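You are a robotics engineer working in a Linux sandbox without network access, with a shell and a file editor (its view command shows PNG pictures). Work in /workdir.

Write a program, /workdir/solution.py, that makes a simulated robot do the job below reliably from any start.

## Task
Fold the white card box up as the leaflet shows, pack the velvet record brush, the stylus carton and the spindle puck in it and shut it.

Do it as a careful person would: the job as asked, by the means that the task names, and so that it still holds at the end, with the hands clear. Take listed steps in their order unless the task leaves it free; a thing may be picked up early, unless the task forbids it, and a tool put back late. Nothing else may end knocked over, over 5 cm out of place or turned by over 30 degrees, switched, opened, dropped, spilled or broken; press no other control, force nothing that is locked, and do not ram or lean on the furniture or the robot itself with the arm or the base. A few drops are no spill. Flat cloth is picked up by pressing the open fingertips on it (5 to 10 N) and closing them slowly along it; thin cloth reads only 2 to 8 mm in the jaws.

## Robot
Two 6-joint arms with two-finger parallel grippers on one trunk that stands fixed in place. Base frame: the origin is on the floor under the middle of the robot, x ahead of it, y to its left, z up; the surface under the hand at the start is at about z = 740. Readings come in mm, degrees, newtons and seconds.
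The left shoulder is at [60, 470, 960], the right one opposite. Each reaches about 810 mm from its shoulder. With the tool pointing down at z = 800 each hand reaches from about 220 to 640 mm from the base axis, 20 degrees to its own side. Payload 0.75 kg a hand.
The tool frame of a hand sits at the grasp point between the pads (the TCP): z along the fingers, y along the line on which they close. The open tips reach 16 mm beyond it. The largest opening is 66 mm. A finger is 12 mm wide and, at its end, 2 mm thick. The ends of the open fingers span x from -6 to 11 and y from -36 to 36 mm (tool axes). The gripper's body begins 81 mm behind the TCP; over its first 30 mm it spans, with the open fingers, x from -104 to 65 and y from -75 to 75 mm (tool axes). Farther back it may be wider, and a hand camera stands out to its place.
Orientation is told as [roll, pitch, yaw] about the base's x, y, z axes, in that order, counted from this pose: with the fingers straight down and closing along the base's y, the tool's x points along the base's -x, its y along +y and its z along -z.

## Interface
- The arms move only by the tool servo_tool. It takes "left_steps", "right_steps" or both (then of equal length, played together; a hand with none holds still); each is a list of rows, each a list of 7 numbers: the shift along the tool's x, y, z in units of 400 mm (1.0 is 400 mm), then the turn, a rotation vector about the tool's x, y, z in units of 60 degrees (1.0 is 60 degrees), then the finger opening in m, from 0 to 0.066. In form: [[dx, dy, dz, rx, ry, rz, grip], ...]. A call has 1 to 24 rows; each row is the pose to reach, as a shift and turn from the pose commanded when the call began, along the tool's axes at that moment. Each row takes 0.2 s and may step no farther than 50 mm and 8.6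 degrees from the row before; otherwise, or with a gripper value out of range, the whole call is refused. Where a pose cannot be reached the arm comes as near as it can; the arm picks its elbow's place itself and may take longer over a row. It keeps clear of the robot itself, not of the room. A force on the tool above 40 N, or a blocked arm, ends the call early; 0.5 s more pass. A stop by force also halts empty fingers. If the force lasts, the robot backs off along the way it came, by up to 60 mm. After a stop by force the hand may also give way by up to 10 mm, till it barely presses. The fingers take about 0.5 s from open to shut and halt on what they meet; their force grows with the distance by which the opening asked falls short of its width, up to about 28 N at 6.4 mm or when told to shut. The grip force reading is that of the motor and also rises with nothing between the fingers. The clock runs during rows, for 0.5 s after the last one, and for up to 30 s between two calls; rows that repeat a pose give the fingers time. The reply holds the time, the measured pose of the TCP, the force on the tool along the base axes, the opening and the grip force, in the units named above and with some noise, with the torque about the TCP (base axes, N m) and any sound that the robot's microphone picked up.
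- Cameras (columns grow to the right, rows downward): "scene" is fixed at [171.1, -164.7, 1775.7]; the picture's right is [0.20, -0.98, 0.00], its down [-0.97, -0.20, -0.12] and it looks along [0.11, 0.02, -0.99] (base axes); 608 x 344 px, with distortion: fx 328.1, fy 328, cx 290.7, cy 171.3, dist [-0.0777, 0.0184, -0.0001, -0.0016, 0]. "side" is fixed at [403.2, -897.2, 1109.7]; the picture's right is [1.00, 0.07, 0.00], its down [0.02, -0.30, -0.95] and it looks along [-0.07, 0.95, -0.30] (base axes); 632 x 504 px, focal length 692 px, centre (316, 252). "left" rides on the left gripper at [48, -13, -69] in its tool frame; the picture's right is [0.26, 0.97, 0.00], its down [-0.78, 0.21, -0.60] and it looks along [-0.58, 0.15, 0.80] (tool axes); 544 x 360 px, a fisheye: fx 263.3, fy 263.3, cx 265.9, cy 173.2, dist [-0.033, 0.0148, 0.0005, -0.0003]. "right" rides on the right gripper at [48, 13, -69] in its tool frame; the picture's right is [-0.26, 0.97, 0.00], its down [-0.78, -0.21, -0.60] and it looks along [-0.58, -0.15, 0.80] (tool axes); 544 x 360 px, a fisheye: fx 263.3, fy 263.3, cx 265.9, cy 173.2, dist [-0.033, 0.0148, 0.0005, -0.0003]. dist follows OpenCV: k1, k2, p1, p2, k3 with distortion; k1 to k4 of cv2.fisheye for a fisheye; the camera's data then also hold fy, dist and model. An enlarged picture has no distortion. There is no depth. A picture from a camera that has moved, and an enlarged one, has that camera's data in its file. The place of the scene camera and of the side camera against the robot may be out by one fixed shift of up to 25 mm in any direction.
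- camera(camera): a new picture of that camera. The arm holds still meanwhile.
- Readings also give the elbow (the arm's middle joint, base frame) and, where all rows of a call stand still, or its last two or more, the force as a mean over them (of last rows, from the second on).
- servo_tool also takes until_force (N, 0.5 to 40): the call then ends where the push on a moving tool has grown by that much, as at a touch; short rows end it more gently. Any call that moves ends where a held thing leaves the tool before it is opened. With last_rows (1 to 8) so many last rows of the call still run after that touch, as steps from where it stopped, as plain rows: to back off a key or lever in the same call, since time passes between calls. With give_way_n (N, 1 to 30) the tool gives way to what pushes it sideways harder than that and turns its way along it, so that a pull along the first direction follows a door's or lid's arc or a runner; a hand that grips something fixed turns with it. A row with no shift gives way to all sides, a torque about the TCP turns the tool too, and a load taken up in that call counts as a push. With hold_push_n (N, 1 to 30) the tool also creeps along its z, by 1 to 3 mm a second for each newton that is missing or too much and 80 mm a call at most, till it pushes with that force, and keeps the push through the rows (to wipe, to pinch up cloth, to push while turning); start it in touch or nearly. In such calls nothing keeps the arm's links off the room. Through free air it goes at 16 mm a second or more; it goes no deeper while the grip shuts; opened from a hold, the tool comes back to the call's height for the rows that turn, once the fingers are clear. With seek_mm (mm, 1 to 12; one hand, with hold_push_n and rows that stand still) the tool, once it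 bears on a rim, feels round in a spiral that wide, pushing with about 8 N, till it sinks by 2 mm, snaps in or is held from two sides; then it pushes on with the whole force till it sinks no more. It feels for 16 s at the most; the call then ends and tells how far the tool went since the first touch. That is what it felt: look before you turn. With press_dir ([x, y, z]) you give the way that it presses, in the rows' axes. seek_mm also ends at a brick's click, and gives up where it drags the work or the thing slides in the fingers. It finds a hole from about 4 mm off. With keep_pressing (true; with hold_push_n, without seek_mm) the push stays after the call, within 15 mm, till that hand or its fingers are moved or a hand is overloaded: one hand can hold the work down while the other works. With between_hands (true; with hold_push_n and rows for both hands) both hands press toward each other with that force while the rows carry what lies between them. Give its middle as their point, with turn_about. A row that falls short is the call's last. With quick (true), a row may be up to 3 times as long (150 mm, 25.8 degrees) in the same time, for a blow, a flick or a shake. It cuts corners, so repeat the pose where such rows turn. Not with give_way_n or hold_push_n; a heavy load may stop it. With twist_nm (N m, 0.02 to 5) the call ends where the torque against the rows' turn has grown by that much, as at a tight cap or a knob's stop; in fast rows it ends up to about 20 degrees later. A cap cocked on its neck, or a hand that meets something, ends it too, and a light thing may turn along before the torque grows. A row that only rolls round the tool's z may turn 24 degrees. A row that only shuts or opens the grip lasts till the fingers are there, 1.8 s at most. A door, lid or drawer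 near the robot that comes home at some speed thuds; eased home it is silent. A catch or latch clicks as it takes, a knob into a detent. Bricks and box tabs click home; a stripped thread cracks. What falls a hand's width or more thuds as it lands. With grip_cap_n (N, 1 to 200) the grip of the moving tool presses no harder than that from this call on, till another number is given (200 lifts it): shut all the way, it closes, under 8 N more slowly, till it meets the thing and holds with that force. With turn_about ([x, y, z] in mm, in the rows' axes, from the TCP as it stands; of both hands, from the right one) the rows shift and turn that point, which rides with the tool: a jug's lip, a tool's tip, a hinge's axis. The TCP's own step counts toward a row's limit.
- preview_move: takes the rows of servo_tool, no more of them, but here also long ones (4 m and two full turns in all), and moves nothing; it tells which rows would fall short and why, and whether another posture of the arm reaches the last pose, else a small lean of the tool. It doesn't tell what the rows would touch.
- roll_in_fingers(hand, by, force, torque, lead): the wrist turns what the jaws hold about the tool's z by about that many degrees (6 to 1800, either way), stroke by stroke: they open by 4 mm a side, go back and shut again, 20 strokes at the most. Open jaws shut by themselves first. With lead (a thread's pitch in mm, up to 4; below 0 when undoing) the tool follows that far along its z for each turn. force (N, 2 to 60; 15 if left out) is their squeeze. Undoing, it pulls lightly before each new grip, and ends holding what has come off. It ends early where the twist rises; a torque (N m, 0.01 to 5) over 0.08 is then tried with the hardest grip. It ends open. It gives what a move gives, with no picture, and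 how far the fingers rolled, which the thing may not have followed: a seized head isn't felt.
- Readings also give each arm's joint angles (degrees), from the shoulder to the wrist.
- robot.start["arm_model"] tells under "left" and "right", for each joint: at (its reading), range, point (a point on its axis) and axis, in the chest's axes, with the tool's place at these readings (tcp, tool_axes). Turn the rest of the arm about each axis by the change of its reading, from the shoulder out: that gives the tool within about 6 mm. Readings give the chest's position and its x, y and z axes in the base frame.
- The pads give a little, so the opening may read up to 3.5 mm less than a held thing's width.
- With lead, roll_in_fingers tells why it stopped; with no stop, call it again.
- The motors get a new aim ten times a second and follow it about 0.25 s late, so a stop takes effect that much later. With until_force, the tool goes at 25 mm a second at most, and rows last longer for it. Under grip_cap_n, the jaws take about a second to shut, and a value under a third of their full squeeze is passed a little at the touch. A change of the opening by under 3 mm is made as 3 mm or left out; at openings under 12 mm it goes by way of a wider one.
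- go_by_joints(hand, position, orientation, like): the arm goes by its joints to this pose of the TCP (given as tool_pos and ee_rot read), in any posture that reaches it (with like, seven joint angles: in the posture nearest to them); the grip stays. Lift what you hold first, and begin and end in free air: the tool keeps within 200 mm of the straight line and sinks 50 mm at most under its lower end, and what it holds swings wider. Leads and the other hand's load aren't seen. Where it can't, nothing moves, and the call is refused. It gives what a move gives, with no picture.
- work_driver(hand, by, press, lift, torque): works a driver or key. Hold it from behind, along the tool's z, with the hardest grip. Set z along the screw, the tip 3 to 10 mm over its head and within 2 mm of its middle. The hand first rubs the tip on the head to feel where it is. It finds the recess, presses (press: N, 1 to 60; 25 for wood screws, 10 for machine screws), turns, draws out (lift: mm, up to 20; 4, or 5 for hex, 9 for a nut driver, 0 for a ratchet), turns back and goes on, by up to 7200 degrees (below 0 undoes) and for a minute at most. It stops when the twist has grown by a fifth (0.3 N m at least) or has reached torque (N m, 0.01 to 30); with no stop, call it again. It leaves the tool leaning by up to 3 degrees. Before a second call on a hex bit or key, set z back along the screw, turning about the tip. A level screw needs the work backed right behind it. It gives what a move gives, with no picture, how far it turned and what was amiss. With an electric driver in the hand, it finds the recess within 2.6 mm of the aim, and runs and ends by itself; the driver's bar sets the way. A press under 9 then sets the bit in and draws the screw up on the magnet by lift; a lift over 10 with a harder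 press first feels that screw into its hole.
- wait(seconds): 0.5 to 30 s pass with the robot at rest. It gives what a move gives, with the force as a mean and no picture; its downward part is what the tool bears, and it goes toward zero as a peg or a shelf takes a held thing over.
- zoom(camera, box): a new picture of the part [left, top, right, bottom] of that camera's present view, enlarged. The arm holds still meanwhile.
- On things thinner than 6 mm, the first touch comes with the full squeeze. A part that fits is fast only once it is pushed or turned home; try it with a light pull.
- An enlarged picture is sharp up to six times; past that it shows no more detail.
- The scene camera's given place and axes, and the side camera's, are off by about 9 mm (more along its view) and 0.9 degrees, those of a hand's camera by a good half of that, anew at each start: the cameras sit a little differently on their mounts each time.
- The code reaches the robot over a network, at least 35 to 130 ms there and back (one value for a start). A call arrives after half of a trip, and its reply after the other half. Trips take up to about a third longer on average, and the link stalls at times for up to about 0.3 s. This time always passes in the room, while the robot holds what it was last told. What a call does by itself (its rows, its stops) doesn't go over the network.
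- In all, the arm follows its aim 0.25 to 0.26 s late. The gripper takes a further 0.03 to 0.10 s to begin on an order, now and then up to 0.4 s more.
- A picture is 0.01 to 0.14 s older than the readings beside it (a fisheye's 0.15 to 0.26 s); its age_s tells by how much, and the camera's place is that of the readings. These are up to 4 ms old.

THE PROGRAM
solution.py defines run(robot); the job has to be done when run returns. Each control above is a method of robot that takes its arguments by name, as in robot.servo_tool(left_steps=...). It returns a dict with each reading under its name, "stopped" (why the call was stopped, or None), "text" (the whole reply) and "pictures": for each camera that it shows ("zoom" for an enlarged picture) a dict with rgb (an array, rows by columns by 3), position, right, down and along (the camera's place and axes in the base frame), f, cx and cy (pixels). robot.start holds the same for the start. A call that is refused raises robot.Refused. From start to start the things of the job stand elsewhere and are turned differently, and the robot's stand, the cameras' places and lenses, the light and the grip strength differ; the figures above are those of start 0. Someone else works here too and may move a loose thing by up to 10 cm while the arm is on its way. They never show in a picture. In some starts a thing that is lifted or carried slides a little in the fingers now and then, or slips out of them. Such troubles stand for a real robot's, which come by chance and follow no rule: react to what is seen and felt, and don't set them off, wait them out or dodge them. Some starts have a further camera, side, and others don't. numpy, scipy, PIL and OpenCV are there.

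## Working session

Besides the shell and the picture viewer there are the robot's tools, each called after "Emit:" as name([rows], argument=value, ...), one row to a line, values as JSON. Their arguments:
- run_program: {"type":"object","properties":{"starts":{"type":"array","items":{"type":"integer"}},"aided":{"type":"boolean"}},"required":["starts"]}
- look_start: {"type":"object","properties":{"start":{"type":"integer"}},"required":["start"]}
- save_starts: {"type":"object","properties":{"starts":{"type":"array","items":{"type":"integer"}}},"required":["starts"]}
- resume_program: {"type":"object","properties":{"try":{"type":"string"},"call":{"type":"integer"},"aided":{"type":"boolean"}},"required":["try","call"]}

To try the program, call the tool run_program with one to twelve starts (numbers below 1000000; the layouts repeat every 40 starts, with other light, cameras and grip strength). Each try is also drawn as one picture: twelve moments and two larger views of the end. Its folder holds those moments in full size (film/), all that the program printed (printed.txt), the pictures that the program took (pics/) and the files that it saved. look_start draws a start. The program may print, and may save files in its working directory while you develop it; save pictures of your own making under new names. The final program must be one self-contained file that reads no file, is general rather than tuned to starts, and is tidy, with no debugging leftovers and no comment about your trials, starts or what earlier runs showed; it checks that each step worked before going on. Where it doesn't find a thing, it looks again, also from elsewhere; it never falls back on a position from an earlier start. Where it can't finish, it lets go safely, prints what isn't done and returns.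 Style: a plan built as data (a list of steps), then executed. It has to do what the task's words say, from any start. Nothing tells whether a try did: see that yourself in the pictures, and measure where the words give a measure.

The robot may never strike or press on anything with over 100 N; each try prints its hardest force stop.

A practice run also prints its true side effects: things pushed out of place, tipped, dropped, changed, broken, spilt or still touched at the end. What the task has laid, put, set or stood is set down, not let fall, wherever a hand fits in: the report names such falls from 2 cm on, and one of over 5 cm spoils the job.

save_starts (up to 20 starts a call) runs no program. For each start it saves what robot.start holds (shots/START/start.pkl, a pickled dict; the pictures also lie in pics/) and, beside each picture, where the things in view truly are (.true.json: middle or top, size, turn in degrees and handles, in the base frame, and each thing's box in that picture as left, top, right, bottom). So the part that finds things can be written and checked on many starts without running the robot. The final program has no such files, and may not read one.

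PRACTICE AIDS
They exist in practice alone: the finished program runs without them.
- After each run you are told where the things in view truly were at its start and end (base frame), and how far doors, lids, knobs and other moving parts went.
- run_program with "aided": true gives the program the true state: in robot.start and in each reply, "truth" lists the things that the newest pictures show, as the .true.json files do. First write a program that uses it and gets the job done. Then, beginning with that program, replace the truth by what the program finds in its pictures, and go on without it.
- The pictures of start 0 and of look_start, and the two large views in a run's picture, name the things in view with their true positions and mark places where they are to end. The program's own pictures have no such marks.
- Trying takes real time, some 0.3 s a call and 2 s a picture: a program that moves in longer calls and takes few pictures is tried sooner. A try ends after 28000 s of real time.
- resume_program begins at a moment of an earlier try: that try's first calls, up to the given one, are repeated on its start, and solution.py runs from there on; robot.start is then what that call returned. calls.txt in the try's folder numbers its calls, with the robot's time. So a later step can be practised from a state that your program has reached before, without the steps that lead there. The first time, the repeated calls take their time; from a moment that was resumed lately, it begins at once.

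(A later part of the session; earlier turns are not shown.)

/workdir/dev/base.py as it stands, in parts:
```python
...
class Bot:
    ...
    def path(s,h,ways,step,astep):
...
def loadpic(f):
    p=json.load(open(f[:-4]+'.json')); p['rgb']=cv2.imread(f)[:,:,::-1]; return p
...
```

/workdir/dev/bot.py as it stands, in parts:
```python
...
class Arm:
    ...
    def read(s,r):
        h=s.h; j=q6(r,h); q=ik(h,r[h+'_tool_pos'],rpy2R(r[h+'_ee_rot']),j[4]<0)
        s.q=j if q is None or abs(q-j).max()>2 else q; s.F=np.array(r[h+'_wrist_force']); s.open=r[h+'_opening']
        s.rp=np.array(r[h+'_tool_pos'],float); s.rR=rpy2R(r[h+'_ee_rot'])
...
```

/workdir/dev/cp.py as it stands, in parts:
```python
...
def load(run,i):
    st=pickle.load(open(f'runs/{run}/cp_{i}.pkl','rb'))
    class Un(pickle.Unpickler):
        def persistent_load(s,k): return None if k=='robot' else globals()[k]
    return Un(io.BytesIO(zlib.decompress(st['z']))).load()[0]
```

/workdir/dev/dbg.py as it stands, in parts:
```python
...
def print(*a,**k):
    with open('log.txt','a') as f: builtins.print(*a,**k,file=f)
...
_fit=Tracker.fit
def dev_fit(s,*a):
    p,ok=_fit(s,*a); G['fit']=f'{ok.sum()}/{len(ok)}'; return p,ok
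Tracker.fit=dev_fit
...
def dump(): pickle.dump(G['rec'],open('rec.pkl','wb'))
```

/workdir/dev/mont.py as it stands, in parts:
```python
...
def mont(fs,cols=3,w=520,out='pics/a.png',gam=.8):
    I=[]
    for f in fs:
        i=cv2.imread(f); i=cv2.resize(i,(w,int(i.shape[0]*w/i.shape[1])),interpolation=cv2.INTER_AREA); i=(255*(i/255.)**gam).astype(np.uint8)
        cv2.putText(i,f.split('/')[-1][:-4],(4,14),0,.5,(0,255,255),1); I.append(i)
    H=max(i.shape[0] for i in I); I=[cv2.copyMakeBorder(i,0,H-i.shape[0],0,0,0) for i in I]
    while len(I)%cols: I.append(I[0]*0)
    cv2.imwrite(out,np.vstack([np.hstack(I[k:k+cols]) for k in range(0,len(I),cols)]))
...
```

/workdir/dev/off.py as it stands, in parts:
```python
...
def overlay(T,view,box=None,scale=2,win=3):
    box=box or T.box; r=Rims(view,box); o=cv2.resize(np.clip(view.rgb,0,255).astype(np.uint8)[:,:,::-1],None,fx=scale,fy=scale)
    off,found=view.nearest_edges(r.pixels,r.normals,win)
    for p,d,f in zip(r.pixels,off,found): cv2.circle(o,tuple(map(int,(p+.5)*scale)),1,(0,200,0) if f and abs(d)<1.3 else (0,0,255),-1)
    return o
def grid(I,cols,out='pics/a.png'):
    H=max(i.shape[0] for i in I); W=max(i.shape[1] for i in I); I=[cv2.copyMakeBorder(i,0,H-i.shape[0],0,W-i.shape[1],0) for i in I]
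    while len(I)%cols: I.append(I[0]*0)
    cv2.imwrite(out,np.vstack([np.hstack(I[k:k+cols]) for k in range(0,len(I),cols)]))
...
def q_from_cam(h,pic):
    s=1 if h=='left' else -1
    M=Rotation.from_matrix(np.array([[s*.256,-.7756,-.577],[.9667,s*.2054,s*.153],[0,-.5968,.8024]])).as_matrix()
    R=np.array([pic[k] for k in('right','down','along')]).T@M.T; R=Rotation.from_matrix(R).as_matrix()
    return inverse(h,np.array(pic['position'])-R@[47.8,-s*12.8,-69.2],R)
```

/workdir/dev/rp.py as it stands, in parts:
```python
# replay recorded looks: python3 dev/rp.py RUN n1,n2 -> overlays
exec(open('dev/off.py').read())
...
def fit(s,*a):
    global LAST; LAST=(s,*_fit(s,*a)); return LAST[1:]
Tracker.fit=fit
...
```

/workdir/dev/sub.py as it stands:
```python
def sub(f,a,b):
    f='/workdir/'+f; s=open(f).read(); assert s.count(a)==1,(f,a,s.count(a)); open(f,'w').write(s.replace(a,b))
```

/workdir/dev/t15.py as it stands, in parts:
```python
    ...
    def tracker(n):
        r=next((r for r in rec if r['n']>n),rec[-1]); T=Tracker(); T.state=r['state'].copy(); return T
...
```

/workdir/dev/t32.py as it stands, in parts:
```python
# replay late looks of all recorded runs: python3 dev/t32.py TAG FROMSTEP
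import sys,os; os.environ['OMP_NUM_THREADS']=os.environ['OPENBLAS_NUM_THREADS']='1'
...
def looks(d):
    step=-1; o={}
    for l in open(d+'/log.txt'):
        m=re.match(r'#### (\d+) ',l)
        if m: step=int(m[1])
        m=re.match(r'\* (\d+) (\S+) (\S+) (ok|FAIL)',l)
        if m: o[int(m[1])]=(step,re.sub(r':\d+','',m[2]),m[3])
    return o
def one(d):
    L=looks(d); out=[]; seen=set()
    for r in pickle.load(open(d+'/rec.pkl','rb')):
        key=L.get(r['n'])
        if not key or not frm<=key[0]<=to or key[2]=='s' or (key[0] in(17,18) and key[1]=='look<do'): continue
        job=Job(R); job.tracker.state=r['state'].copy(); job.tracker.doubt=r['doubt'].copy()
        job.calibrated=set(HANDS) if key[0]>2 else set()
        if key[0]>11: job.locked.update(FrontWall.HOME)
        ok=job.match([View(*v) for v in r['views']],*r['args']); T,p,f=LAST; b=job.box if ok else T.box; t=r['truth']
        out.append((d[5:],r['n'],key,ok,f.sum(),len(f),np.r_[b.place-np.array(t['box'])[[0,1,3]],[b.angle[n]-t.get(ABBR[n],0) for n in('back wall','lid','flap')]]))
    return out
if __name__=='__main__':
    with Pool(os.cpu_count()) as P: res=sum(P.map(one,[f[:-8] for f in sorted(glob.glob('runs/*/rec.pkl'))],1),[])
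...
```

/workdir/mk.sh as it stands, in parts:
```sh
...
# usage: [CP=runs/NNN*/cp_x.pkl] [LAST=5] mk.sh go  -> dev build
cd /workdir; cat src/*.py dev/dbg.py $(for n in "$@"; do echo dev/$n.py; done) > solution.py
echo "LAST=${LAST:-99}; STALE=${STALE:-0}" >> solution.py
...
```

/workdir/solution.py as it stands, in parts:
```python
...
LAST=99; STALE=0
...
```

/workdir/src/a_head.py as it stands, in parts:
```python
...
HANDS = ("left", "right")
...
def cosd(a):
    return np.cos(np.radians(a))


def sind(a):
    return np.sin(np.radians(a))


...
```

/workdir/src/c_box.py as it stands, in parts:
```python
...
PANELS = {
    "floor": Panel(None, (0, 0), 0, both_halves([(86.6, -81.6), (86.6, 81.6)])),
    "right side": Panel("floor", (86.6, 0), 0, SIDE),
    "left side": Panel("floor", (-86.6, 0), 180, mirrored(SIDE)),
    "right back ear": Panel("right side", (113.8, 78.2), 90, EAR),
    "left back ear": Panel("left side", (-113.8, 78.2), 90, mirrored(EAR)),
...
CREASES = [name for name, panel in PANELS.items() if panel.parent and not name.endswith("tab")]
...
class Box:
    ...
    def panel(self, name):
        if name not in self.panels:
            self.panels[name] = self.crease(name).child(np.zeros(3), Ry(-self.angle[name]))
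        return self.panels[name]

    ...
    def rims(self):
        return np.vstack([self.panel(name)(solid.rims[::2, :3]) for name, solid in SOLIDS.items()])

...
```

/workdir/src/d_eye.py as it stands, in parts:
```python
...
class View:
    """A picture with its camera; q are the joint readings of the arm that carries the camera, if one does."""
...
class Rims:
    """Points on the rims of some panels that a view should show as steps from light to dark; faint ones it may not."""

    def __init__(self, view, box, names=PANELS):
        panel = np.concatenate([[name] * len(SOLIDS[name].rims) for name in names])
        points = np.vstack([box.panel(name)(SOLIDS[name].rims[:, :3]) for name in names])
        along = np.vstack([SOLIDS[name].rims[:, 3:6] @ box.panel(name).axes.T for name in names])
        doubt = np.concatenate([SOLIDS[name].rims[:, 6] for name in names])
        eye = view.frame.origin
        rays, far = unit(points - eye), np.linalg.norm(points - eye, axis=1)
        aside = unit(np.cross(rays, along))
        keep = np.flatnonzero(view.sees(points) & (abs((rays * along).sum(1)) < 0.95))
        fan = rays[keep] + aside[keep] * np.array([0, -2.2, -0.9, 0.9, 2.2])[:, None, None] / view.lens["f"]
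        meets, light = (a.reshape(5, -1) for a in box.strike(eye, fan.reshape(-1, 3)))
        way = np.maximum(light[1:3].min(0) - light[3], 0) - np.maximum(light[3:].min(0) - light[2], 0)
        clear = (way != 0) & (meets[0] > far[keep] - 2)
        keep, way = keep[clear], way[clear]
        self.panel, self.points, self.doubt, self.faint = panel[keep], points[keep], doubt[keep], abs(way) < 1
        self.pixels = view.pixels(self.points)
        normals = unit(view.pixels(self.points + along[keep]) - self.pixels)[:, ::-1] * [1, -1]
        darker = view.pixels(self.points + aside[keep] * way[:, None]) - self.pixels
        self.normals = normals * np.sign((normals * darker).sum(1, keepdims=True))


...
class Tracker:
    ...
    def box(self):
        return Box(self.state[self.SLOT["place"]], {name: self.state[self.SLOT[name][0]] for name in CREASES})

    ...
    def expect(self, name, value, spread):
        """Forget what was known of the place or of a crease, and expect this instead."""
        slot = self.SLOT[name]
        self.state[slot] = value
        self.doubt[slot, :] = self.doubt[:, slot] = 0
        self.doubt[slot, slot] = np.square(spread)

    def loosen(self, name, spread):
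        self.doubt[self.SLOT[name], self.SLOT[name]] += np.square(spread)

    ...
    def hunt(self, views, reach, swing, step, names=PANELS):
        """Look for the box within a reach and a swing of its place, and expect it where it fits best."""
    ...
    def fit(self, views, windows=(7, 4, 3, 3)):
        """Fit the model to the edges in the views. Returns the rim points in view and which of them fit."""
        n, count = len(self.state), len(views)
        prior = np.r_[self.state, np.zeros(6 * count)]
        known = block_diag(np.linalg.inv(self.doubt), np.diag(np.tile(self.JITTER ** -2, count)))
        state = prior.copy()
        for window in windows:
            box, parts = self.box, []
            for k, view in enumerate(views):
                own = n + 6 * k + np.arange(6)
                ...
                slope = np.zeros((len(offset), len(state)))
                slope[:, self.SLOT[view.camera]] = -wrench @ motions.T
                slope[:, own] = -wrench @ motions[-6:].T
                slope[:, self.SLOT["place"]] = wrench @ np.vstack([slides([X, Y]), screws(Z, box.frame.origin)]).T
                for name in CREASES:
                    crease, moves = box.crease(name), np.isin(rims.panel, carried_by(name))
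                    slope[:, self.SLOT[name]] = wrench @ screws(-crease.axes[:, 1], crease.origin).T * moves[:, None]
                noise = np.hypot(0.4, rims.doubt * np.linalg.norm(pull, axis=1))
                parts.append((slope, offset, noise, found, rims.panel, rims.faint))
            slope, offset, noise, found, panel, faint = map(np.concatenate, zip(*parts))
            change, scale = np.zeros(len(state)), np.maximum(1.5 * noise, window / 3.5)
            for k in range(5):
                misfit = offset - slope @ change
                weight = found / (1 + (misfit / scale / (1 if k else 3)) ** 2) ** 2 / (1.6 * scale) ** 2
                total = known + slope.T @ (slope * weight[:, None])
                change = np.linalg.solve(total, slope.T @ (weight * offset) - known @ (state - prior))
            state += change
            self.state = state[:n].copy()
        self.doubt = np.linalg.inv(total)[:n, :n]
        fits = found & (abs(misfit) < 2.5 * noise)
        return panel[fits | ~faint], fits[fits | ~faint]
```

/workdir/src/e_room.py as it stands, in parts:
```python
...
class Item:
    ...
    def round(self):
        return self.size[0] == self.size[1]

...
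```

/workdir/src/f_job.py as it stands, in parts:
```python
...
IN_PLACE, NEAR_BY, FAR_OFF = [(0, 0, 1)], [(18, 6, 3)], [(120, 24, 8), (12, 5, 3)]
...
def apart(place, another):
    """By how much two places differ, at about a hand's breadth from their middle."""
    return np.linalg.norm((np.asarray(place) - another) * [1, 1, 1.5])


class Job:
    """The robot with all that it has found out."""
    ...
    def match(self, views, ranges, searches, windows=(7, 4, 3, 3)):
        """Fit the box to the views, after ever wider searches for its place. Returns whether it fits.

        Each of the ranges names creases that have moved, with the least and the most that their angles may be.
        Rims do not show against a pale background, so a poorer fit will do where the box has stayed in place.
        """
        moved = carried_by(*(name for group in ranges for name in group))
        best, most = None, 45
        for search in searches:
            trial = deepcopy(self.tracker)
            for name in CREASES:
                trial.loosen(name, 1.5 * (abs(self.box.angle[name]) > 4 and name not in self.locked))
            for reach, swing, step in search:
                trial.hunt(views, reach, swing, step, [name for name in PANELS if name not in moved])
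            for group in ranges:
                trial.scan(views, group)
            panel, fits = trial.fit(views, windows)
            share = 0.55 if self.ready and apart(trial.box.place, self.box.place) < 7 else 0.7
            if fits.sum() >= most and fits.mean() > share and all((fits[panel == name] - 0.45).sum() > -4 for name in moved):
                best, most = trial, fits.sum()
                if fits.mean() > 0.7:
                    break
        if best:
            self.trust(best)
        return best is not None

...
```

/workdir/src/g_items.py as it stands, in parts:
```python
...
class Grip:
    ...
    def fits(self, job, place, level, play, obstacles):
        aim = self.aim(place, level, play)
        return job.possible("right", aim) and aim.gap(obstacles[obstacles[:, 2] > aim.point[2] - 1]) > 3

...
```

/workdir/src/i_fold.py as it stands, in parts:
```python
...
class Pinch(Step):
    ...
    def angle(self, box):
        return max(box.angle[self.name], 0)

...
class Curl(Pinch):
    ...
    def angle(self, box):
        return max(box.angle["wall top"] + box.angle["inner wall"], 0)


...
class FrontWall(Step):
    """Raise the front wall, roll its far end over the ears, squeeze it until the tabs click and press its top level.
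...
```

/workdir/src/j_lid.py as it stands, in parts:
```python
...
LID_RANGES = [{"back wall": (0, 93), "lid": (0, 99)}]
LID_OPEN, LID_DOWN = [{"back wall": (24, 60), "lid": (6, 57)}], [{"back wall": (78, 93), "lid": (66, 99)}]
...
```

```bash
cd /workdir && python3 - <<'E'
import pickle,numpy as np
np.set_printoptions(precision=1,suppress=True)
A=pickle.load(open('/tmp/res_base.pkl','rb')); B=pickle.load(open('/tmp/res_tri.pkl','rb'))
for a,b in zip(A,B):
    if max(abs(a[6][3:5]).max(),abs(b[6][3:5]).max())>5 or b[4]/b[5]<.8: print(a[:3],a[6],b[6],b[4],b[5])
E
cat > dev/t33.py <<'E'
import sys; sys.argv=[sys.argv[0],'x','15']
src=open('dev/t32.py').read(); exec(src[:src.index('def one')])
def one(d):
    L=looks(d); out=[]; rng=np.random.default_rng(len(d)+int(d[-2:].strip('t')))
    for r in pickle.load(open(d+'/rec.pkl','rb')):
        key=L.get(r['n'])
        if not key or key[0]<15 or key[2]=='s' or key[0]==18 or (key[0]==17 and key[1]=='look<do'): continue
        def fresh():
            job=Job(R); job.tracker.state=r['state'].copy(); job.tracker.doubt=r['doubt'].copy(); job.calibrated=set(HANDS); job.locked.update(FrontWall.HOME); return job
        V=[View(*v) for v in r['views']]; t=r['truth']
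        if key[0] in(16,17) or key[1]=='look<bring_over' and key[2]=='l':
            job=fresh(); p0=job.box.place; a=rng.choice([0,90,180,270,rng.uniform(0,360)]); s=rng.choice([12,25,40,70,100])*np.array([cosd(a),sind(a),0]); job.tracker.state[30:33]+=s
            ok=job.match(V,*r['args']); T,p,f=LAST
            out.append(('shift',d[5:],r['n'],key[2],s,ok,job.box.place-p0,ok and apart(job.box.place,p0)>6))
        if key[0]==16 and key[1]=='look<do':
            job=fresh(); job.tracker.expect('back wall',89,2); job.tracker.expect('lid',66,2)
            ok=job.match(V,LID_DOWN,[NEAR_BY]); T,p,f=LAST
            out.append(('down',d[5:],r['n'],ok,f.mean().round(2),ok))
    return out
if __name__=='__main__':
    with Pool(2) as P: res=sum(P.map(one,[f[:-8] for f in sorted(glob.glob('runs/09[17]*/rec.pkl')+glob.glob('runs/103*/rec.pkl'))],1),[])
    print(len(res),'found',sum(r[0]=='shift' and r[5] and not r[-1] for r in res),'notfound',sum(r[0]=='shift' and not r[5] for r in res),'down',[r[4] for r in res if r[0]=='down'])
    for r in res:
        if r[-1]: print('BAD',*r)
E
(time python3 dev/t33.py) 2>&1
```

```text
('061_start8', 577, (15, 'look<do', 'l+r')) [ 2.6  0.5  0.6  9.8 -4.7  0.7] [  2.6  -0.    0.6  16.3 -13.5   1.6] 361 437
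('061_start8', 583, (15, 'look<look_again', 'l+r')) [ 2.7  0.5  0.6  3.7 -4.6  0.7] [ 2.7  0.5  0.6  4.8 -6.1  0.8] 313 381
('061_start8', 587, (16, 'look<do', 'l+r')) [  2.8   0.1   0.5  11.4 -15.1   2.2] [  2.7  -1.7   0.5  11.3 -15.5   3. ] 401 466
('061_start8', 596, (16, 'move_item<do', 'l')) [  2.9  -4.1   0.3  10.7 -15.2   4.3] [  2.9  -4.1   0.3  10.7 -15.2   4.3] 168 204
('061_start8', 614, (17, 'move_item<do', 'l')) [  2.5  -2.2   0.5  11.  -15.1   4.8] [  2.5  -2.2   0.5  11.  -15.1   4.8] 148 209
('061_start8', 631, (18, 'move_item<do', 'l')) [  2.7  -3.9   0.4  10.7 -15.3   5.5] [  2.7  -3.9   0.4  10.7 -15.3   5.5] 153 211
('061_start8', 642, (19, 'look<do', 'l+r')) [  2.6  -1.6   0.5  11.  -15.3   5.6] [  2.6  -1.6   0.5  11.  -15.3   5.6] 316 406
('061_start8', 645, (19, 'look<approach', 'r+l')) [  3.6  -1.7   0.8  11.  -15.3   5.9] [  3.6  -1.7   0.8  11.  -15.3   5.9] 263 328
('061_start8', 648, (19, 'look<bring_over', 'l')) [  2.8  -0.1   0.7  11.3 -15.3   5.3] [  2.8  -0.1   0.7  11.3 -15.3   5.3] 171 208
('061_start8', 676, (19, 'look<do', 'l+r')) [-12.5  78.   13.4 -59.8   1.  -26.8] [-11.9  77.3  13.1  -0.5 -91.4 -27.6] 37 288
('064_start7', 527, (15, 'look<do', 'l+r')) [  7.4  -3.   -0.5  24.2 -31.8  -0.8] [  7.4  -3.   -0.5  23.9 -31.4  -0.9] 328 405
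('064_start7', 532, (15, 'look<look_again', 'l+r')) [ 7.  -3.3 -0.3  4.  -5.2  0.5] [ 7.4 -3.4 -0.6 -0.9  1.2  0.1] 283 322
('064_start7', 566, (15, 'look<look_again', 'l+r')) [  7.6  -3.4  -0.6   8.  -10.4  -0.5] [ 7.4 -3.6 -0.5 -0.4  0.6  0.3] 284 327
('064_start7', 568, (15, 'look<look_again', 'l+r')) [ 7.6 -3.6 -0.6  4.7 -6.1  0.2] [ 7.5 -3.7 -0.6 -1.2  1.7  0.5] 280 319
('091_start49', 803, (19, 'look<approach', 'r+l')) [-2.1  1.3  0.4 -0.9  1.   0.1] [-2.3  1.1  0.3 -0.8  0.8  0.2] 224 288
('091_start49', 813, (19, 'look<bring_over', 'r')) [-2.2  0.3  0.3 -0.7  0.8  0.4] [-2.2  0.3  0.3 -0.7  0.8  0.4] 129 176
('097_start162', 654, (19, 'look<do', 'l+r')) [  3.1   5.7   0.6   3.2  -5.1 -29.1] [  3.1   5.7   0.6   3.2  -5.1 -29.1] 442 472
('097_start164', 639, (19, 'look<do', 'l+r')) [ -1.3  -1.4  -0.4   2.7  -5.4 -28.8] [ -1.3  -1.4  -0.4   2.7  -5.4 -28.8] 429 489
('097_start166', 606, (15, 'look<do', 'l+r')) [-5.6  5.5  0.6  5.3 -8.4  3.2] [-5.5  6.7  0.5 -0.6  0.4  0.3] 344 351
('097_start166', 610, (16, 'look<do', 'l+r')) [-5.5  5.7  0.5  3.4 -5.6  4.1] [-5.6  7.1  0.5  0.4 -0.8  1.4] 339 342
('097_start166', 701, (19, 'look<do', 'l+r')) [ -5.8   6.5   1.5   2.1  -5.2 -28.2] [ -5.8   6.5   1.5   2.1  -5.2 -28.2] 414 480
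('097_start169', 677, (19, 'look<do', 'l+r')) [-4.   0.3 -0.5 26.8 24.7  0.6] [-4.   0.3 -0.5 26.8 24.7  0.6] 122 374
('097_start169', 679, (19, 'look<look_again', 'l+r')) [ -4.6   0.1  -0.4 -15.    1.4  -0.7] [ -4.6   0.1  -0.4 -15.    1.4  -0.7] 306 347
('097_start169', 683, (19, 'look<do', 'l+r')) [ -4.5   0.2  -0.3 -14.8   1.1  -0.2] [ -4.5   0.2  -0.3 -14.8   1.1  -0.2] 313 348
('097_start169', 686, (19, 'look<approach', 'r+l')) [ -4.4   0.6  -0.5 -15.    1.4  -0. ] [ -4.4   0.6  -0.5 -15.    1.4  -0. ] 276 312
('097_start176', 576, (15, 'look<do', 'l')) [-1.2 -1.7 -0.3  4.4 -5.   1.6] [-1.2 -1.7 -0.3  4.4 -5.   1.6] 214 234
('098_start169', 685, (19, 'look<do', 'l+r')) [ -4.5   1.3  -0.3   4.3  -5.6 -30.1] [ -4.5   1.3  -0.3   4.3  -5.6 -30.1] 437 483
('099_start166', 703, (19, 'look<do', 'l+r')) [ -5.5   6.6   0.4   2.7  -5.  -28.6] [ -5.5   6.6   0.4   2.7  -5.  -28.6] 432 483
('101_start162', 654, (19, 'look<do', 'l+r')) [  3.2   5.7   0.8   4.4  -6.2 -29.7] [  3.2   5.7   0.8   4.4  -6.2 -29.7] 422 470
74 found 47 notfound 0 down [np.float64(0.44), np.float64(0.4), np.float64(0.39), np.float64(0.36), np.float64(0.4), np.float64(0.39), np.float64(0.41), np.float64(0.39), np.float64(0.41), np.float64(0.36), np.float64(0.39), np.float64(0.4), np.float64(0.4), np.float64(0.4), np.float64(0.32)]
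BAD shift 097_start164 557 l [-70.   0.   0.] True [-49.21   0.95  -0.46] True
BAD shift 097_start164 575 l [-40.   0.   0.] True [-22.05   0.53  -0.01] True
BAD shift 097_start166 673 l [-40.   0.   0.] True [-22.    -0.3    0.28] True
BAD shift 097_start169 614 l [-70.   0.   0.] True [-61.39  -0.27  -1.45] True
BAD shift 097_start172 647 l [70.  0.  0.] True [46.58  0.53  0.75] True
BAD shift 097_start173 642 l [  -0. -100.    0.] True [ -38.42 -175.71   -0.31] True
BAD shift 097_start176 653 l [40.  0.  0.] True [33.05 -0.18  0.3 ] True
BAD shift 103_start20 619 l [-40.   0.   0.] True [-22.07   2.36   0.04] True
BAD shift 103_start20 657 l [-100.    0.    0.] True [-81.27   3.29  -0.22] True
BAD shift 103_start29 656 l [  -0. -100.    0.] True [  -1.93 -104.55    0.27] True
BAD shift 103_start29 674 l [-70.   0.   0.] True [-68.25  -2.76  -0.07] True
BAD shift 103_start29 708 l [ -0. -40.   0.] True [ 12.49 -27.09  -0.76] True

real	1m21.573s
user	2m36.099s
sys	0m1.689s
```

```bash
cd /workdir && python3 - <<'E'
import sys; sys.path.insert(0,'dev')
from sub import sub
sub('src/d_eye.py','''        fits = found & (abs(misfit) < 2.5 * noise)
        return panel[fits | ~faint], fits[fits | ~faint]
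''','''        return panel, found & (abs(misfit) < 2.5 * noise), faint
''')
E
cat > dev/t34.py <<'E'
import sys; sys.argv=[sys.argv[0],'x','15']
src=open('dev/t32.py').read(); exec(src[:src.index('def one')])
def one(d):
    L=looks(d); out=[]; rng=np.random.default_rng(len(d)+int(d[-2:].strip('t')))
    for r in pickle.load(open(d+'/rec.pkl','rb')):
        key=L.get(r['n'])
        if not key or key[0]<16 or key[2]=='s' or r['args'][0] or (key[0] in(17,18) and key[1]=='look<do'): continue
        V=[View(*v) for v in r['views']]
        for k in range(5 if key[2]=='l' else 3):
            job=Job(R); job.tracker.state=r['state'].copy(); job.tracker.doubt=r['doubt'].copy()
            p0=job.box.place; a=rng.choice([0,90,180,270,rng.uniform(0,360)]); s=(k>0)*rng.choice([12,25,30,40,55,70,100])*np.array([cosd(a),sind(a),0]); job.tracker.state[30:33]+=s
            tr=[]
            for search in (NEAR_BY,FAR_OFF):
                T=deepcopy(job.tracker)
                for n in CREASES: T.loosen(n,1.5*(abs(job.box.angle[n])>4 and n not in FrontWall.HOME))
                for x in search: T.hunt(V,*x)
                p,f,w=T.fit(V); tr.append((f[~w].sum(),(~w).sum(),f[w].sum(),w.sum(),apart(T.box.place,job.box.place),apart(T.box.place,p0)))
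            out.append((d[5:],r['n'],key[2],s,np.array(tr)))
    return out
if __name__=='__main__':
    with Pool(2) as P: res=sum(P.map(one,[f[:-8] for f in sorted(glob.glob('runs/09[017]*/rec.pkl')+glob.glob('runs/103*/rec.pkl'))],1),[])
    pickle.dump(res,open('/tmp/neg.pkl','wb')); print(len(res))
E
(time python3 dev/t34.py) 2>&1
```

```text
Still running in the background as job /tmp/bash_jobs.1000/110064f4ec80 (pid 5318).
```

```bash
cd /workdir && cat /tmp/bash_jobs.1000/110064f4ec80/stdout; cat > dev/t35.py <<'E'
import pickle,numpy as np,collections
np.set_printoptions(precision=1,suppress=True,linewidth=200)
res=pickle.load(open('/tmp/neg.pkl','rb'))
for cam in('l','l+r','r+l'):
    T=np.vstack([r[4] for r in res if r[2]==cam]); good=T[:,5]<6
    for w in(0,.25,.5):
        fr=(T[:,0]+w*T[:,2])/np.maximum(T[:,1]+w*T[:,3],1)
        print(cam,w,'good frac',np.percentile(fr[good],[0,2,10,50]).round(2)*100,'bad',np.sort(fr[~good])[-8:]*100)
    print('  good sure n',np.percentile(T[good,0],[0,10,50]),'all',np.percentile(T[good,0]+T[good,2],[0,10,50]),'bad all',np.sort(T[~good,0]+T[~good,2])[-8:])
for r in res:
    for t in r[4]:
        if t[5]>6 and t[0]>.55*t[1]: print(r[:4],t)
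E
python3 dev/t35.py
```

```text
423

real	10m53.840s
user	20m52.311s
sys	0m4.095s
l 0 good frac [ 87.  90.  94. 100.] bad [58.1 58.3 60.  61.3 61.5 69.4 84.2 97.1]
l 0.25 good frac [71. 75. 77. 94.] bad [56.4 58.5 59.5 59.6 60.6 62.3 66.9 74.2]
l 0.5 good frac [62. 68. 71. 92.] bad [56.7 59.  60.  60.5 61.3 62.6 62.9 65.4]
  good sure n [23. 28. 35.] all [ 90. 116. 179.] bad all [ 90.  95.  95.  97. 100. 106. 111. 112.]
l+r 0 good frac [83. 83. 88. 95.] bad [35.2 38.1 38.4 38.8 39.2 40.  40.3 45.1]
l+r 0.25 good frac [81. 81. 85. 92.] bad [33.  36.2 36.4 39.3 39.6 39.6 40.2 41.9]
l+r 0.5 good frac [79. 80. 83. 91.] bad [33.5 34.8 35.4 36.8 40.3 40.5 44.  44.6]
  good sure n [157. 164. 174.] all [230. 266. 312.] bad all [104. 109. 117. 119. 126. 129. 161. 186.]
r+l 0 good frac [64. 65. 69. 90.] bad [26.2 27.8 36.6 40.5 43.1 43.3 43.7 46. ]
r+l 0.25 good frac [65. 66. 70. 90.] bad [30.3 31.8 33.  34.6 35.2 35.4 35.8 38.2]
r+l 0.5 good frac [66. 66. 71. 91.] bad [28.9 29.1 29.9 34.5 34.7 34.7 34.8 35.2]
  good sure n [118. 126. 156.] all [196. 224. 286.] bad all [ 89.  97. 103. 105. 108. 110. 125. 125.]
('097_start166', 618, 'l', array([-39.9,   2.5,   0. ])) [ 18.   31.   72.  148.   18.4  22.8]
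('097_start166', 618, 'l', array([ -0., -30.,   0.])) [ 25.   36.   60.  174.   27.5  19.1]
('097_start166', 673, 'l', array([-51.1, -20.4,   0. ])) [ 15.   27.   72.  126.   25.3  35. ]
('097_start168', 624, 'l', array([ -0., -40.,   0.])) [ 12.   21.   24.  198.   28.3  63.4]
('097_start168', 624, 'l', array([ 0., 25.,  0.])) [ 34.   35.   51.  112.   21.4   8.8]
('097_start168', 643, 'l', array([ 0., 30.,  0.])) [ 32.   38.   50.  114.   25.4   9.5]
('097_start168', 679, 'l', array([100.,   0.,   0.])) [ 21.   36.   45.  167.   87.3  19.2]
('103_start20', 619, 'l', array([-40.,   0.,   0.])) [ 18.   30.   93.  173.   18.1  22.2]
('103_start20', 640, 'l', array([-55.,   0.,   0.])) [ 16.   26.   90.  143.   18.1  37. ]
('103_start20', 657, 'l', array([-40.,   0.,   0.])) [ 19.  31.  93. 160.  18.  22.]
```

```bash
cd /workdir && python3 - <<'E'
import sys; sys.path.insert(0,'dev')
from sub import sub
f='src/d_eye.py'
sub(f,'''"""Points on the rims of some panels that a view should show as steps from light to dark; faint ones it may not."""''',
 '''"""Points on the rims of some panels that a view may show as steps from light to dark; the bold ones it should."""''')
sub(f,'self.faint = panel[keep], points[keep], doubt[keep], abs(way) < 1','self.bold = panel[keep], points[keep], doubt[keep], abs(way) == 1')
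sub(f,'rims.panel, rims.faint))','rims.panel, rims.bold))')
sub(f,'found, panel, faint = map(','found, panel, bold = map(')
sub(f,'2.5 * noise), faint','2.5 * noise), bold')
sub(f,'Returns the rim points in view and which of them fit.','Returns the panels of the rim points, which fit and which are bold.')
f='src/f_job.py'
sub(f,'''            panel, fits = trial.fit(views, windows)
            share = 0.55 if self.ready and apart(trial.box.place, self.box.place) < 7 else 0.7
            if fits.sum() >= most and fits.mean() > share and all((fits[panel == name] - 0.45).sum() > -4 for name in moved):
                best, most = trial, fits.sum()
                if fits.mean() > 0.7:
                    break
''','''            panel, fits, bold = trial.fit(views, windows)
            if fits.sum() < most or any((fits[bold & (panel == name)] - 0.45).sum() <= -4 for name in moved):
                continue
            share = fits[bold].sum() / max(bold.sum(), 25)
            if share > 0.7:
                best = trial
                break
            if share > 0.55 and self.ready and apart(trial.box.place, self.box.place) < 7:
                best, most = trial, fits.sum()
''')
sub('dev/dbg.py',"p,ok=_fit(s,*a); G['fit']=f'{ok.sum()}/{len(ok)}'; return p,ok","p,ok,b=_fit(s,*a); G['fit']=f'{ok[b].sum()}/{b.sum()}'; return p,ok,b")
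sub('dev/rp.py',"global LAST; LAST=(s,*_fit(s,*a)); return LAST[1:]","global LAST; p,f,b=_fit(s,*a); LAST=(s,p[b],f[b]); return p,f,b")
E
sed -n '/def match/,/def look(/p' src/f_job.py; (time python3 dev/t33.py) 2>&1
```

```text
    def match(self, views, ranges, searches, windows=(7, 4, 3, 3)):
        """Fit the box to the views, after ever wider searches for its place. Returns whether it fits.

        Each of the ranges names creases that have moved, with the least and the most that their angles may be.
        Rims do not show against a pale background, so a poorer fit will do where the box has stayed in place.
        """
        moved = carried_by(*(name for group in ranges for name in group))
        best, most = None, 45
        for search in searches:
            trial = deepcopy(self.tracker)
            for name in CREASES:
                trial.loosen(name, 1.5 * (abs(self.box.angle[name]) > 4 and name not in self.locked))
            for reach, swing, step in search:
                trial.hunt(views, reach, swing, step, [name for name in PANELS if name not in moved])
            for group in ranges:
                trial.scan(views, group)
            panel, fits, bold = trial.fit(views, windows)
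            if fits.sum() < most or any((fits[bold & (panel == name)] - 0.45).sum() <= -4 for name in moved):
                continue
            share = fits[bold].sum() / max(bold.sum(), 25)
            if share > 0.7:
                best = trial
                break
            if share > 0.55 and self.ready and apart(trial.box.place, self.box.place) < 7:
                best, most = trial, fits.sum()
        if best:
            self.trust(best)
        return best is not None

    def look(self, *hands, ranges=(), held=False):
74 found 58 notfound 1 down [np.float64(0.44), np.float64(0.4), np.float64(0.39), np.float64(0.36), np.float64(0.4), np.float64(0.39), np.float64(0.41), np.float64(0.39), np.float64(0.41), np.float64(0.36), np.float64(0.39), np.float64(0.4), np.float64(0.4), np.float64(0.4), np.float64(0.32)]

real	1m21.785s
user	2m32.896s
sys	0m1.335s
```

```bash
cd /workdir && python3 - <<'E'
import re
for s in (25,):
    L=[l.split() for l in open(f'runs/102_start{s}/calls.txt')]
    for a,b in zip(L,L[1:]):
        if a[3]=='camera' and float(b[1])-float(a[1])>16: print(s,a,b)
E
ls runs/102_start25/pics | grep png | tail -52 | tr '\n' ' '; echo; ls runs/102_start29/pics | grep png | head -50 | tr '\n' ' '
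```

```text
25 ['612', '1392.8', 's', 'camera'] ['613', '1420.9', 's', 'servo_tool']
565_left.png 566_right.png 570_left.png 571_right.png 580_left.png 581_right.png 591_left.png 592_right.png 603_left.png 604_right.png 607_left.png 608_right.png 616_left.png 617_right.png 627_left.png 628_right.png 636_left.png 637_right.png 640_right.png 641_left.png 645_left.png 653_left.png 665_left.png 666_right.png 667_left.png 669_right.png 672_left.png 673_right.png 676_right.png 682_left.png 688_right.png 693_left.png 694_right.png 696_right.png 703_left.png 709_right.png 712_left.png 713_right.png 716_right.png 723_left.png 729_right.png 733_left.png 734_right.png 737_right.png 738_left.png 741_left.png 749_right.png 751_right.png 769_left.png 770_right.png 778_left.png 779_right.png 
000_left.png 000_right.png 000_scene.png 000_side.png 009_scene.png 013_scene.png 020_scene.png 026_left.png 030_left.png 034_left.png 038_left.png 042_left.png 045_left.png 050_right.png 054_right.png 057_right.png 062_right.png 066_right.png 070_right.png 074_scene.png 077_scene.png 083_scene.png 089_right.png 101_left.png 102_right.png 107_scene.png 110_scene.png 116_scene.png 122_right.png 133_right.png 135_right.png 146_right.png 148_right.png 152_scene.png 155_scene.png 160_scene.png 176_right.png 179_scene.png 182_scene.png 187_scene.png 194_left.png 195_right.png 207_left.png 208_right.png 212_left.png 213_right.png 221_left.png 222_right.png 233_left.png 234_right.png 
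```

```bash
cd /workdir && python3 - <<'E'
import glob
L=[l.split() for l in open('runs/102_start25/calls.txt')]; C=[a[0] for a in L if a[3]=='camera']; P=[f.split('/')[-1] for f in sorted(glob.glob('runs/102_start25/pics/*.png')) if '/000_' not in f]
print([(c,p) for c,p in zip(C,P) if 580<int(c)<625])
E
cat > dev/t36.py <<'E'
import sys; sys.argv=sys.argv[:1]
exec(open('dev/rp.py').read())
def V(run,n):
    h=n.split('_')[1]; p=loadpic(f'runs/{run}/pics/{n}'); return View(h,p,q_from_cam(h,p))
I=[]
r=[r for r in pickle.load(open(f'runs/103_start25/rec.pkl','rb')) if r['n']==592][0]
job=Job(R); job.tracker.state=r['state'].copy(); job.tracker.doubt=r['doubt'].copy(); job.locked.update(FrontWall.HOME); job.calibrated=set(HANDS)
for names,rg in (('636_left 637_right',[{'flap':(0,104)}]),('640_right 641_left',()),('645_left',()),('653_left',[{"back wall": (0, 9), "lid": (0, 27)}]),('665_left 666_right',LID_OPEN),('667_left 669_right',LID_RANGES)):
    vs=[V('102_start25',n) for n in names.split()]
    ok=job.match(vs,rg,[NEAR_BY]); T,p,f=LAST; b=T.box
    print(names,ok,f.sum(),len(f),b.place,[round(b.angle[n]) for n in('back wall','lid','flap')],{n:f'{f[p==n].sum()}/{(p==n).sum()}' for n in PANELS if (p==n).sum()-f[p==n].sum()>3})
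    if names[:3] in('665',): I+=[overlay(T,v,scale=1) for v in vs]
grid(I[:9],2)
E
python3 dev/t36.py; python3 - <<'E'
import sys; sys.path.insert(0,'/workdir/dev')
from mont import mont
d='/workdir/runs/102_start29/pics/'
mont([d+n+'.png' for n in ('083_scene','089_right','107_scene','122_right','148_right','176_right')],3,560,out='/workdir/pics/b.png',gam=1)
E
```

```text
[('581', '636_left.png'), ('582', '637_right.png'), ('585', '640_right.png'), ('586', '641_left.png'), ('589', '645_left.png'), ('597', '653_left.png'), ('609', '665_left.png'), ('610', '666_right.png'), ('611', '667_left.png'), ('612', '669_right.png'), ('615', '672_left.png'), ('616', '673_right.png'), ('619', '676_right.png')]
636_left 637_right True 233 238 [404.3    1.4    0.71] [0, 0, 55] {}
640_right 641_left True 350 387 [403.39   1.45   0.77] [0, 0, 54] {'left side': '30/34', 'right back ear': '35/51', 'left back ear': '19/29'}
645_left True 237 264 [403.39   1.3    0.75] [0, 0, 55] {'left side': '30/34', 'right back ear': '16/26', 'left back ear': '18/26'}
653_left True 197 224 [403.98   0.07   0.59] [7, 7, 56] {'left side': '28/34', 'right back ear': '16/26', 'left back ear': '17/26'}
665_left 666_right True 173 177 [405.18  -3.38  -0.13] [39, 34, 55] {}
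667_left 669_right True 174 181 [405.08  -3.31  -0.16] [39, 34, 55] {}
```

View /workdir/pics/a.png

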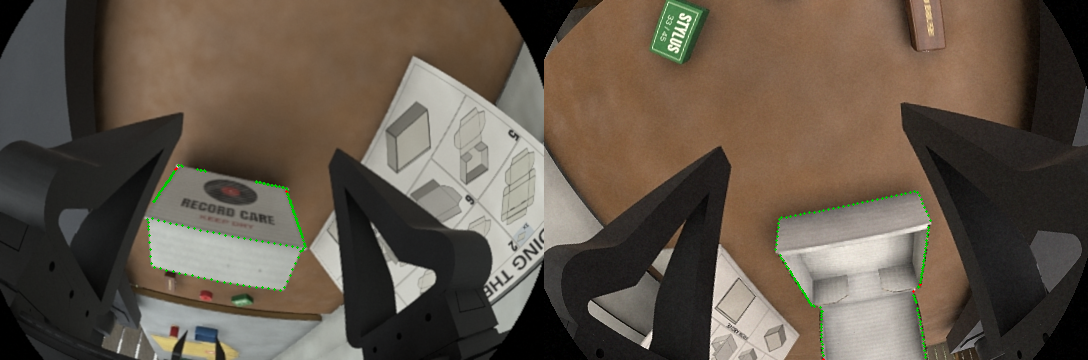

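View /workdir/pics/b.png

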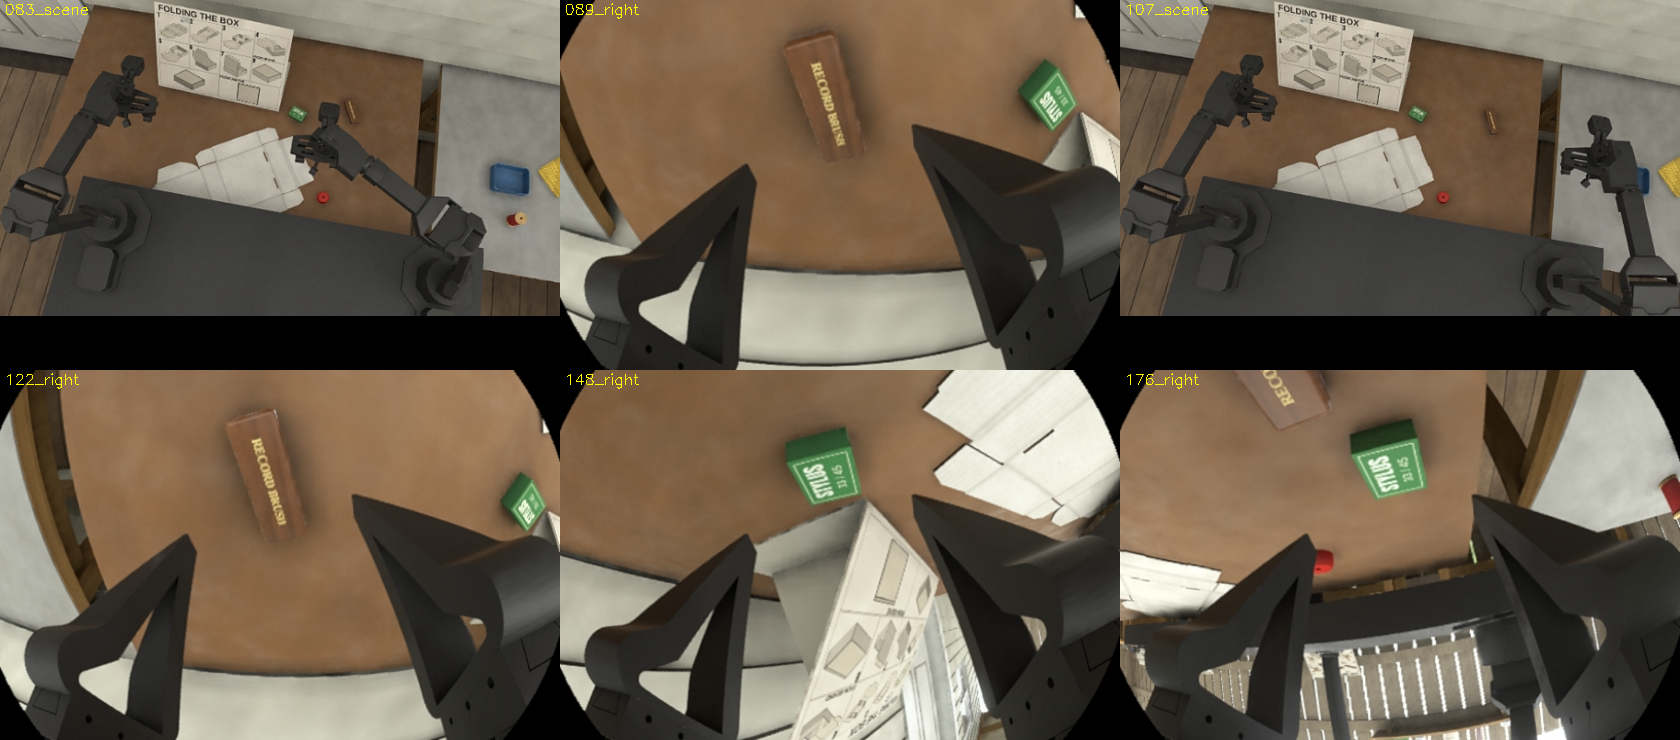

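```bash
cd /workdir && python3 - <<'E'
import glob,re,collections,numpy as np
S=collections.defaultdict(list)
for d in sorted(glob.glob('runs/*')):
    if int(d[5:8])<89 or not glob.glob(d+'/log.txt'): continue
    g=''
    for l in open(d+'/log.txt'):
        if l.startswith('> grip'): g=re.search(r'(brush|carton|puck) \S+ \S+ \S+',l)[0]
        if l.startswith('+'):
            w=l.split()
            if 'not seen' in l: print(d[5:],w[1],w[2],w[3],w[4],'not seen',g); continue
            m=re.findall(r'array\(\[(.*?)\]\)',l)
            if len(m)<2: continue
            e=np.array([float(x) for x in m[1].split(',')]); 
            if w[4]=='puck': e[2]=0
            S[w[3],w[4]].append(e)
            if abs(e[2])>7 or np.hypot(*e[:2])>12: print(d[5:],w[1],w[3],w[4],e,g)
for k,v in S.items(): print(k,len(v),np.sqrt((np.array(v)**2).mean(0)).round(1))
E
```

```text
089_start49 706 sight:1433<pick_up:1496 r brush not seen brush 0 -8 0
089_start89 686 sight:1433<pick_up:1496 r brush not seen brush 0 -8 0
089_start95 65 s brush [ 7.4 12.2  1.3] 
089_start95 68 r brush [ 9.7 12.3  1.3] brush 0 15 0
089_start95 80 r brush [12.5 11.   1. ] brush 0 15 0
089_start95 92 r carton [18.   6.5  1. ] carton 0 0 0
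089_start95 95 r puck [ 5.5 11.5  0. ] puck 45 0 -16
089_start95 106 r puck [13.   9.5  0. ] puck 45 0 -16
089_start95 639 r brush [13.  10.5  1. ] brush 0 0 -8
089_start95 659 r carton [18.5  7.   1. ] carton 0 0 0
089_start95 679 r puck [16. 10.  0.] puck 0 0 0
091_start49 719 sight:1433<pick_up:1506 r brush not seen brush 0 -8 0
092_start95 562 r brush [13. 10.  1.] brush 0 0 0
092_start95 581 r carton [18.5  7.   1. ] carton 0 0 0
092_start95 599 r puck [15.5 10.   0. ] puck 0 0 0
093_start122 84 r carton [8. 9. 0.] carton 0 0 0
093_start122 577 sight:1433<set_down:1531 r brush not seen brush 0 0 0
093_start122 577 sight:1433<set_down:1531 r brush not seen brush 0 0 0
093_start124 619 sight:1433<pick_up:1506 r puck not seen puck 0 0 0
093_start127 599 sight:1433<pick_up:1506 r brush not seen brush 180 0 0
093_start127 599 sight:1433<pick_up:1506 r brush not seen brush 180 0 0
094_start130 66 s carton [10.8  6.4  1.1] 
094_start131 86 r carton [ 7. 10.  1.] carton 0 0 0
094_start131 597 r carton [ 7. 10.  1.] carton 0 0 0
094_start135 66 s brush [ 7.7 13.9  1.3] 
094_start135 66 s puck [ 5.9 11.6  0. ] 
094_start135 69 r brush [10.1 12.1  1.4] brush 0 15 0
094_start135 81 r brush [15.5  9.5  1. ] brush 0 15 0
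094_start135 93 r carton [17.5  6.5  2. ] carton 0 0 0
094_start135 96 r puck [ 5.9 11.1  0. ] puck 45 0 -16
094_start135 106 r puck [ 9.5 10.5  0. ] puck 45 0 -16
094_start135 599 r brush [13.  9.  1.] brush 180 0 0
094_start135 618 r carton [17.5  7.   2. ] carton 0 0 0
094_start135 638 r puck [12. 12.  0.] puck 0 0 0
094_start135 651 sight:1436<pick_up:1509 r puck not seen puck 0 0 0
094_start135 651 r puck [17.5  9.8  0. ] puck 0 0 0
094_start135 653 r puck [11.  10.3  0. ] puck 0 0 0
094_start136 607 sight:1436<pick_up:1509 r brush not seen brush 0 0 0
094_start136 607 r brush [ 1.5 -4.5  9.5] brush 0 0 0
094_start137 627 sight:1436<pick_up:1509 r carton not seen carton 0 0 0
094_start137 627 sight:1436<pick_up:1509 r carton not seen carton 0 0 0
094_start139 67 s carton [  4.3 -16.7  -2.7] 
094_start139 82 r carton [  2.7 -13.6  -1.5] carton 270 0 8
094_start139 601 r brush [ 8.8 -8.4  0. ] brush 180 0 0
094_start139 607 r carton [  0.  -12.5  -1. ] carton 0 0 0
095_start137 628 sight:1436<pick_up:1509 r carton not seen carton 0 0 0
095_start137 628 sight:1436<pick_up:1509 r carton not seen carton 0 0 0
103_start29 93 sight:1433<pick_up:1506 r carton not seen carton 0 0 -32
103_start29 93 sight:1433<pick_up:1506 r carton not seen carton 0 0 -32
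103_start29 117 sight:1433<set_down:1531 r carton not seen carton 0 0 -32
103_start29 117 sight:1433<set_down:1531 r carton not seen carton 0 0 -32
('s', 'brush') 49 [3.8 4.5 0.8]
('s', 'carton') 49 [4.4 4.1 1.3]
('s', 'puck') 49 [4.2 4.  0. ]
('r', 'brush') 185 [4.5 4.2 1. ]
('r', 'carton') 164 [5.2 4.3 0.8]
('r', 'puck') 148 [4.7 4.4 0. ]
```

```bash
cd /workdir && cat src/*.py > solution.py && python3 -m py_compile solution.py && diff bak/solution_102.py solution.py; awk 'length>135' solution.py | wc -l; cp solution.py bak/solution_104.py; cp -r src bak/src_104
```

```text
577a578
>         self.shade = 0.5 * (name == "lid")
580c581
<         """How far each ray goes before it meets the slab, and whether it meets bright card there.
---
>         """How far each ray goes before it meets the slab, and how light the card is there, from 0 to 1.
582c583
<         Faces that overhang lie in the shade, and so does the inside of a box that is nearly shut.
---
>         The inside of a box that is nearly shut is dark, and so are faces that overhang; the tall lid is then half lit.
588,590c589,591
<         bright = self.white & (self.normals @ up > -0.1)
<         bright[0] &= not shut
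<         return np.where(meets, entry.max(1), np.inf), bright[entry.argmax(1)]
---
>         light = self.white * np.where(self.normals @ up > -0.1, 1, self.shade)
>         light[0] *= not shut
>         return np.where(meets, entry.max(1), np.inf), light[entry.argmax(1)]
636,637c637,638
<         """How far each ray goes before it meets the box, and whether it meets white card there."""
<         nearest, white = np.full(len(rays), np.inf), np.zeros(len(rays), bool)
---
>         """How far each ray goes before it meets the box, and how light the card is there."""
>         nearest, light = np.full(len(rays), np.inf), np.zeros(len(rays))
640,641c641,642
<             far, pale = solid.strike(panel.local(origin), rays @ panel.axes, panel.axes[2], self.gape < 38)
<             white = np.where(far < nearest, pale, white)
---
>             far, there = solid.strike(panel.local(origin), rays @ panel.axes, panel.axes[2], self.gape < 38)
>             light = np.where(far < nearest, there, light)
643c644
<         return nearest, white
---
>         return nearest, light
768c769
<     """Points on the rims of some panels that a view should show as steps from white to dark."""
---
>     """Points on the rims of some panels that a view may show as steps from light to dark; the bold ones it should."""
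780,781c781,782
<         meets, white = (a.reshape(5, -1) for a in box.strike(eye, fan.reshape(-1, 3)))
<         way = 1.0 * (white[1] & white[2] & ~white[3]) - (white[4] & white[3] & ~white[2])
---
>         meets, light = (a.reshape(5, -1) for a in box.strike(eye, fan.reshape(-1, 3)))
>         way = np.maximum(light[1:3].min(0) - light[3], 0) - np.maximum(light[3:].min(0) - light[2], 0)
784c785
<         self.panel, self.points, self.doubt = panel[keep], points[keep], doubt[keep]
---
>         self.panel, self.points, self.doubt, self.bold = panel[keep], points[keep], doubt[keep], abs(way) == 1
902c903
<         """Fit the model to the edges in the views. Returns the rim points in view and which of them fit."""
---
>         """Fit the model to the edges in the views. Returns the panels of the rim points, which fit and which are bold."""
925,926c926,927
<                 parts.append((slope, offset, noise, found, rims.panel))
<             slope, offset, noise, found, panel = map(np.concatenate, zip(*parts))
---
>                 parts.append((slope, offset, noise, found, rims.panel, rims.bold))
>             slope, offset, noise, found, panel, bold = map(np.concatenate, zip(*parts))
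936c937
<         return panel, found & (abs(misfit) < 2.5 * noise)
---
>         return panel, found & (abs(misfit) < 2.5 * noise), bold
1136a1138,1141
>     @property
>     def ready(self):
>         return self.calibrated == set(HANDS)
> 
1167a1173
>         Rims do not show against a pale background, so a poorer fit will do where the box has stayed in place.
1169a1176
>         best, most = None, 45
1178,1182c1185,1196
<             panel, fits = trial.fit(views, windows)
<             if fits.sum() >= 45 and fits.mean() > 0.7 and all((fits[panel == name] - 0.45).sum() > -4 for name in moved):
<                 self.trust(trial)
<                 return True
<         return False
---
>             panel, fits, bold = trial.fit(views, windows)
>             if fits.sum() < most or any((fits[bold & (panel == name)] - 0.45).sum() <= -4 for name in moved):
>                 continue
>             share = fits[bold].sum() / max(bold.sum(), 25)
>             if share > 0.7:
>                 best = trial
>                 break
>             if share > 0.55 and self.ready and apart(trial.box.place, self.box.place) < 7:
>                 best, most = trial, fits.sum()
>         if best:
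>             self.trust(best)
>         return best is not None
2393c2407
<                 if len(job.calibrated) == len(HANDS):
---
>                 if job.ready:
0
```

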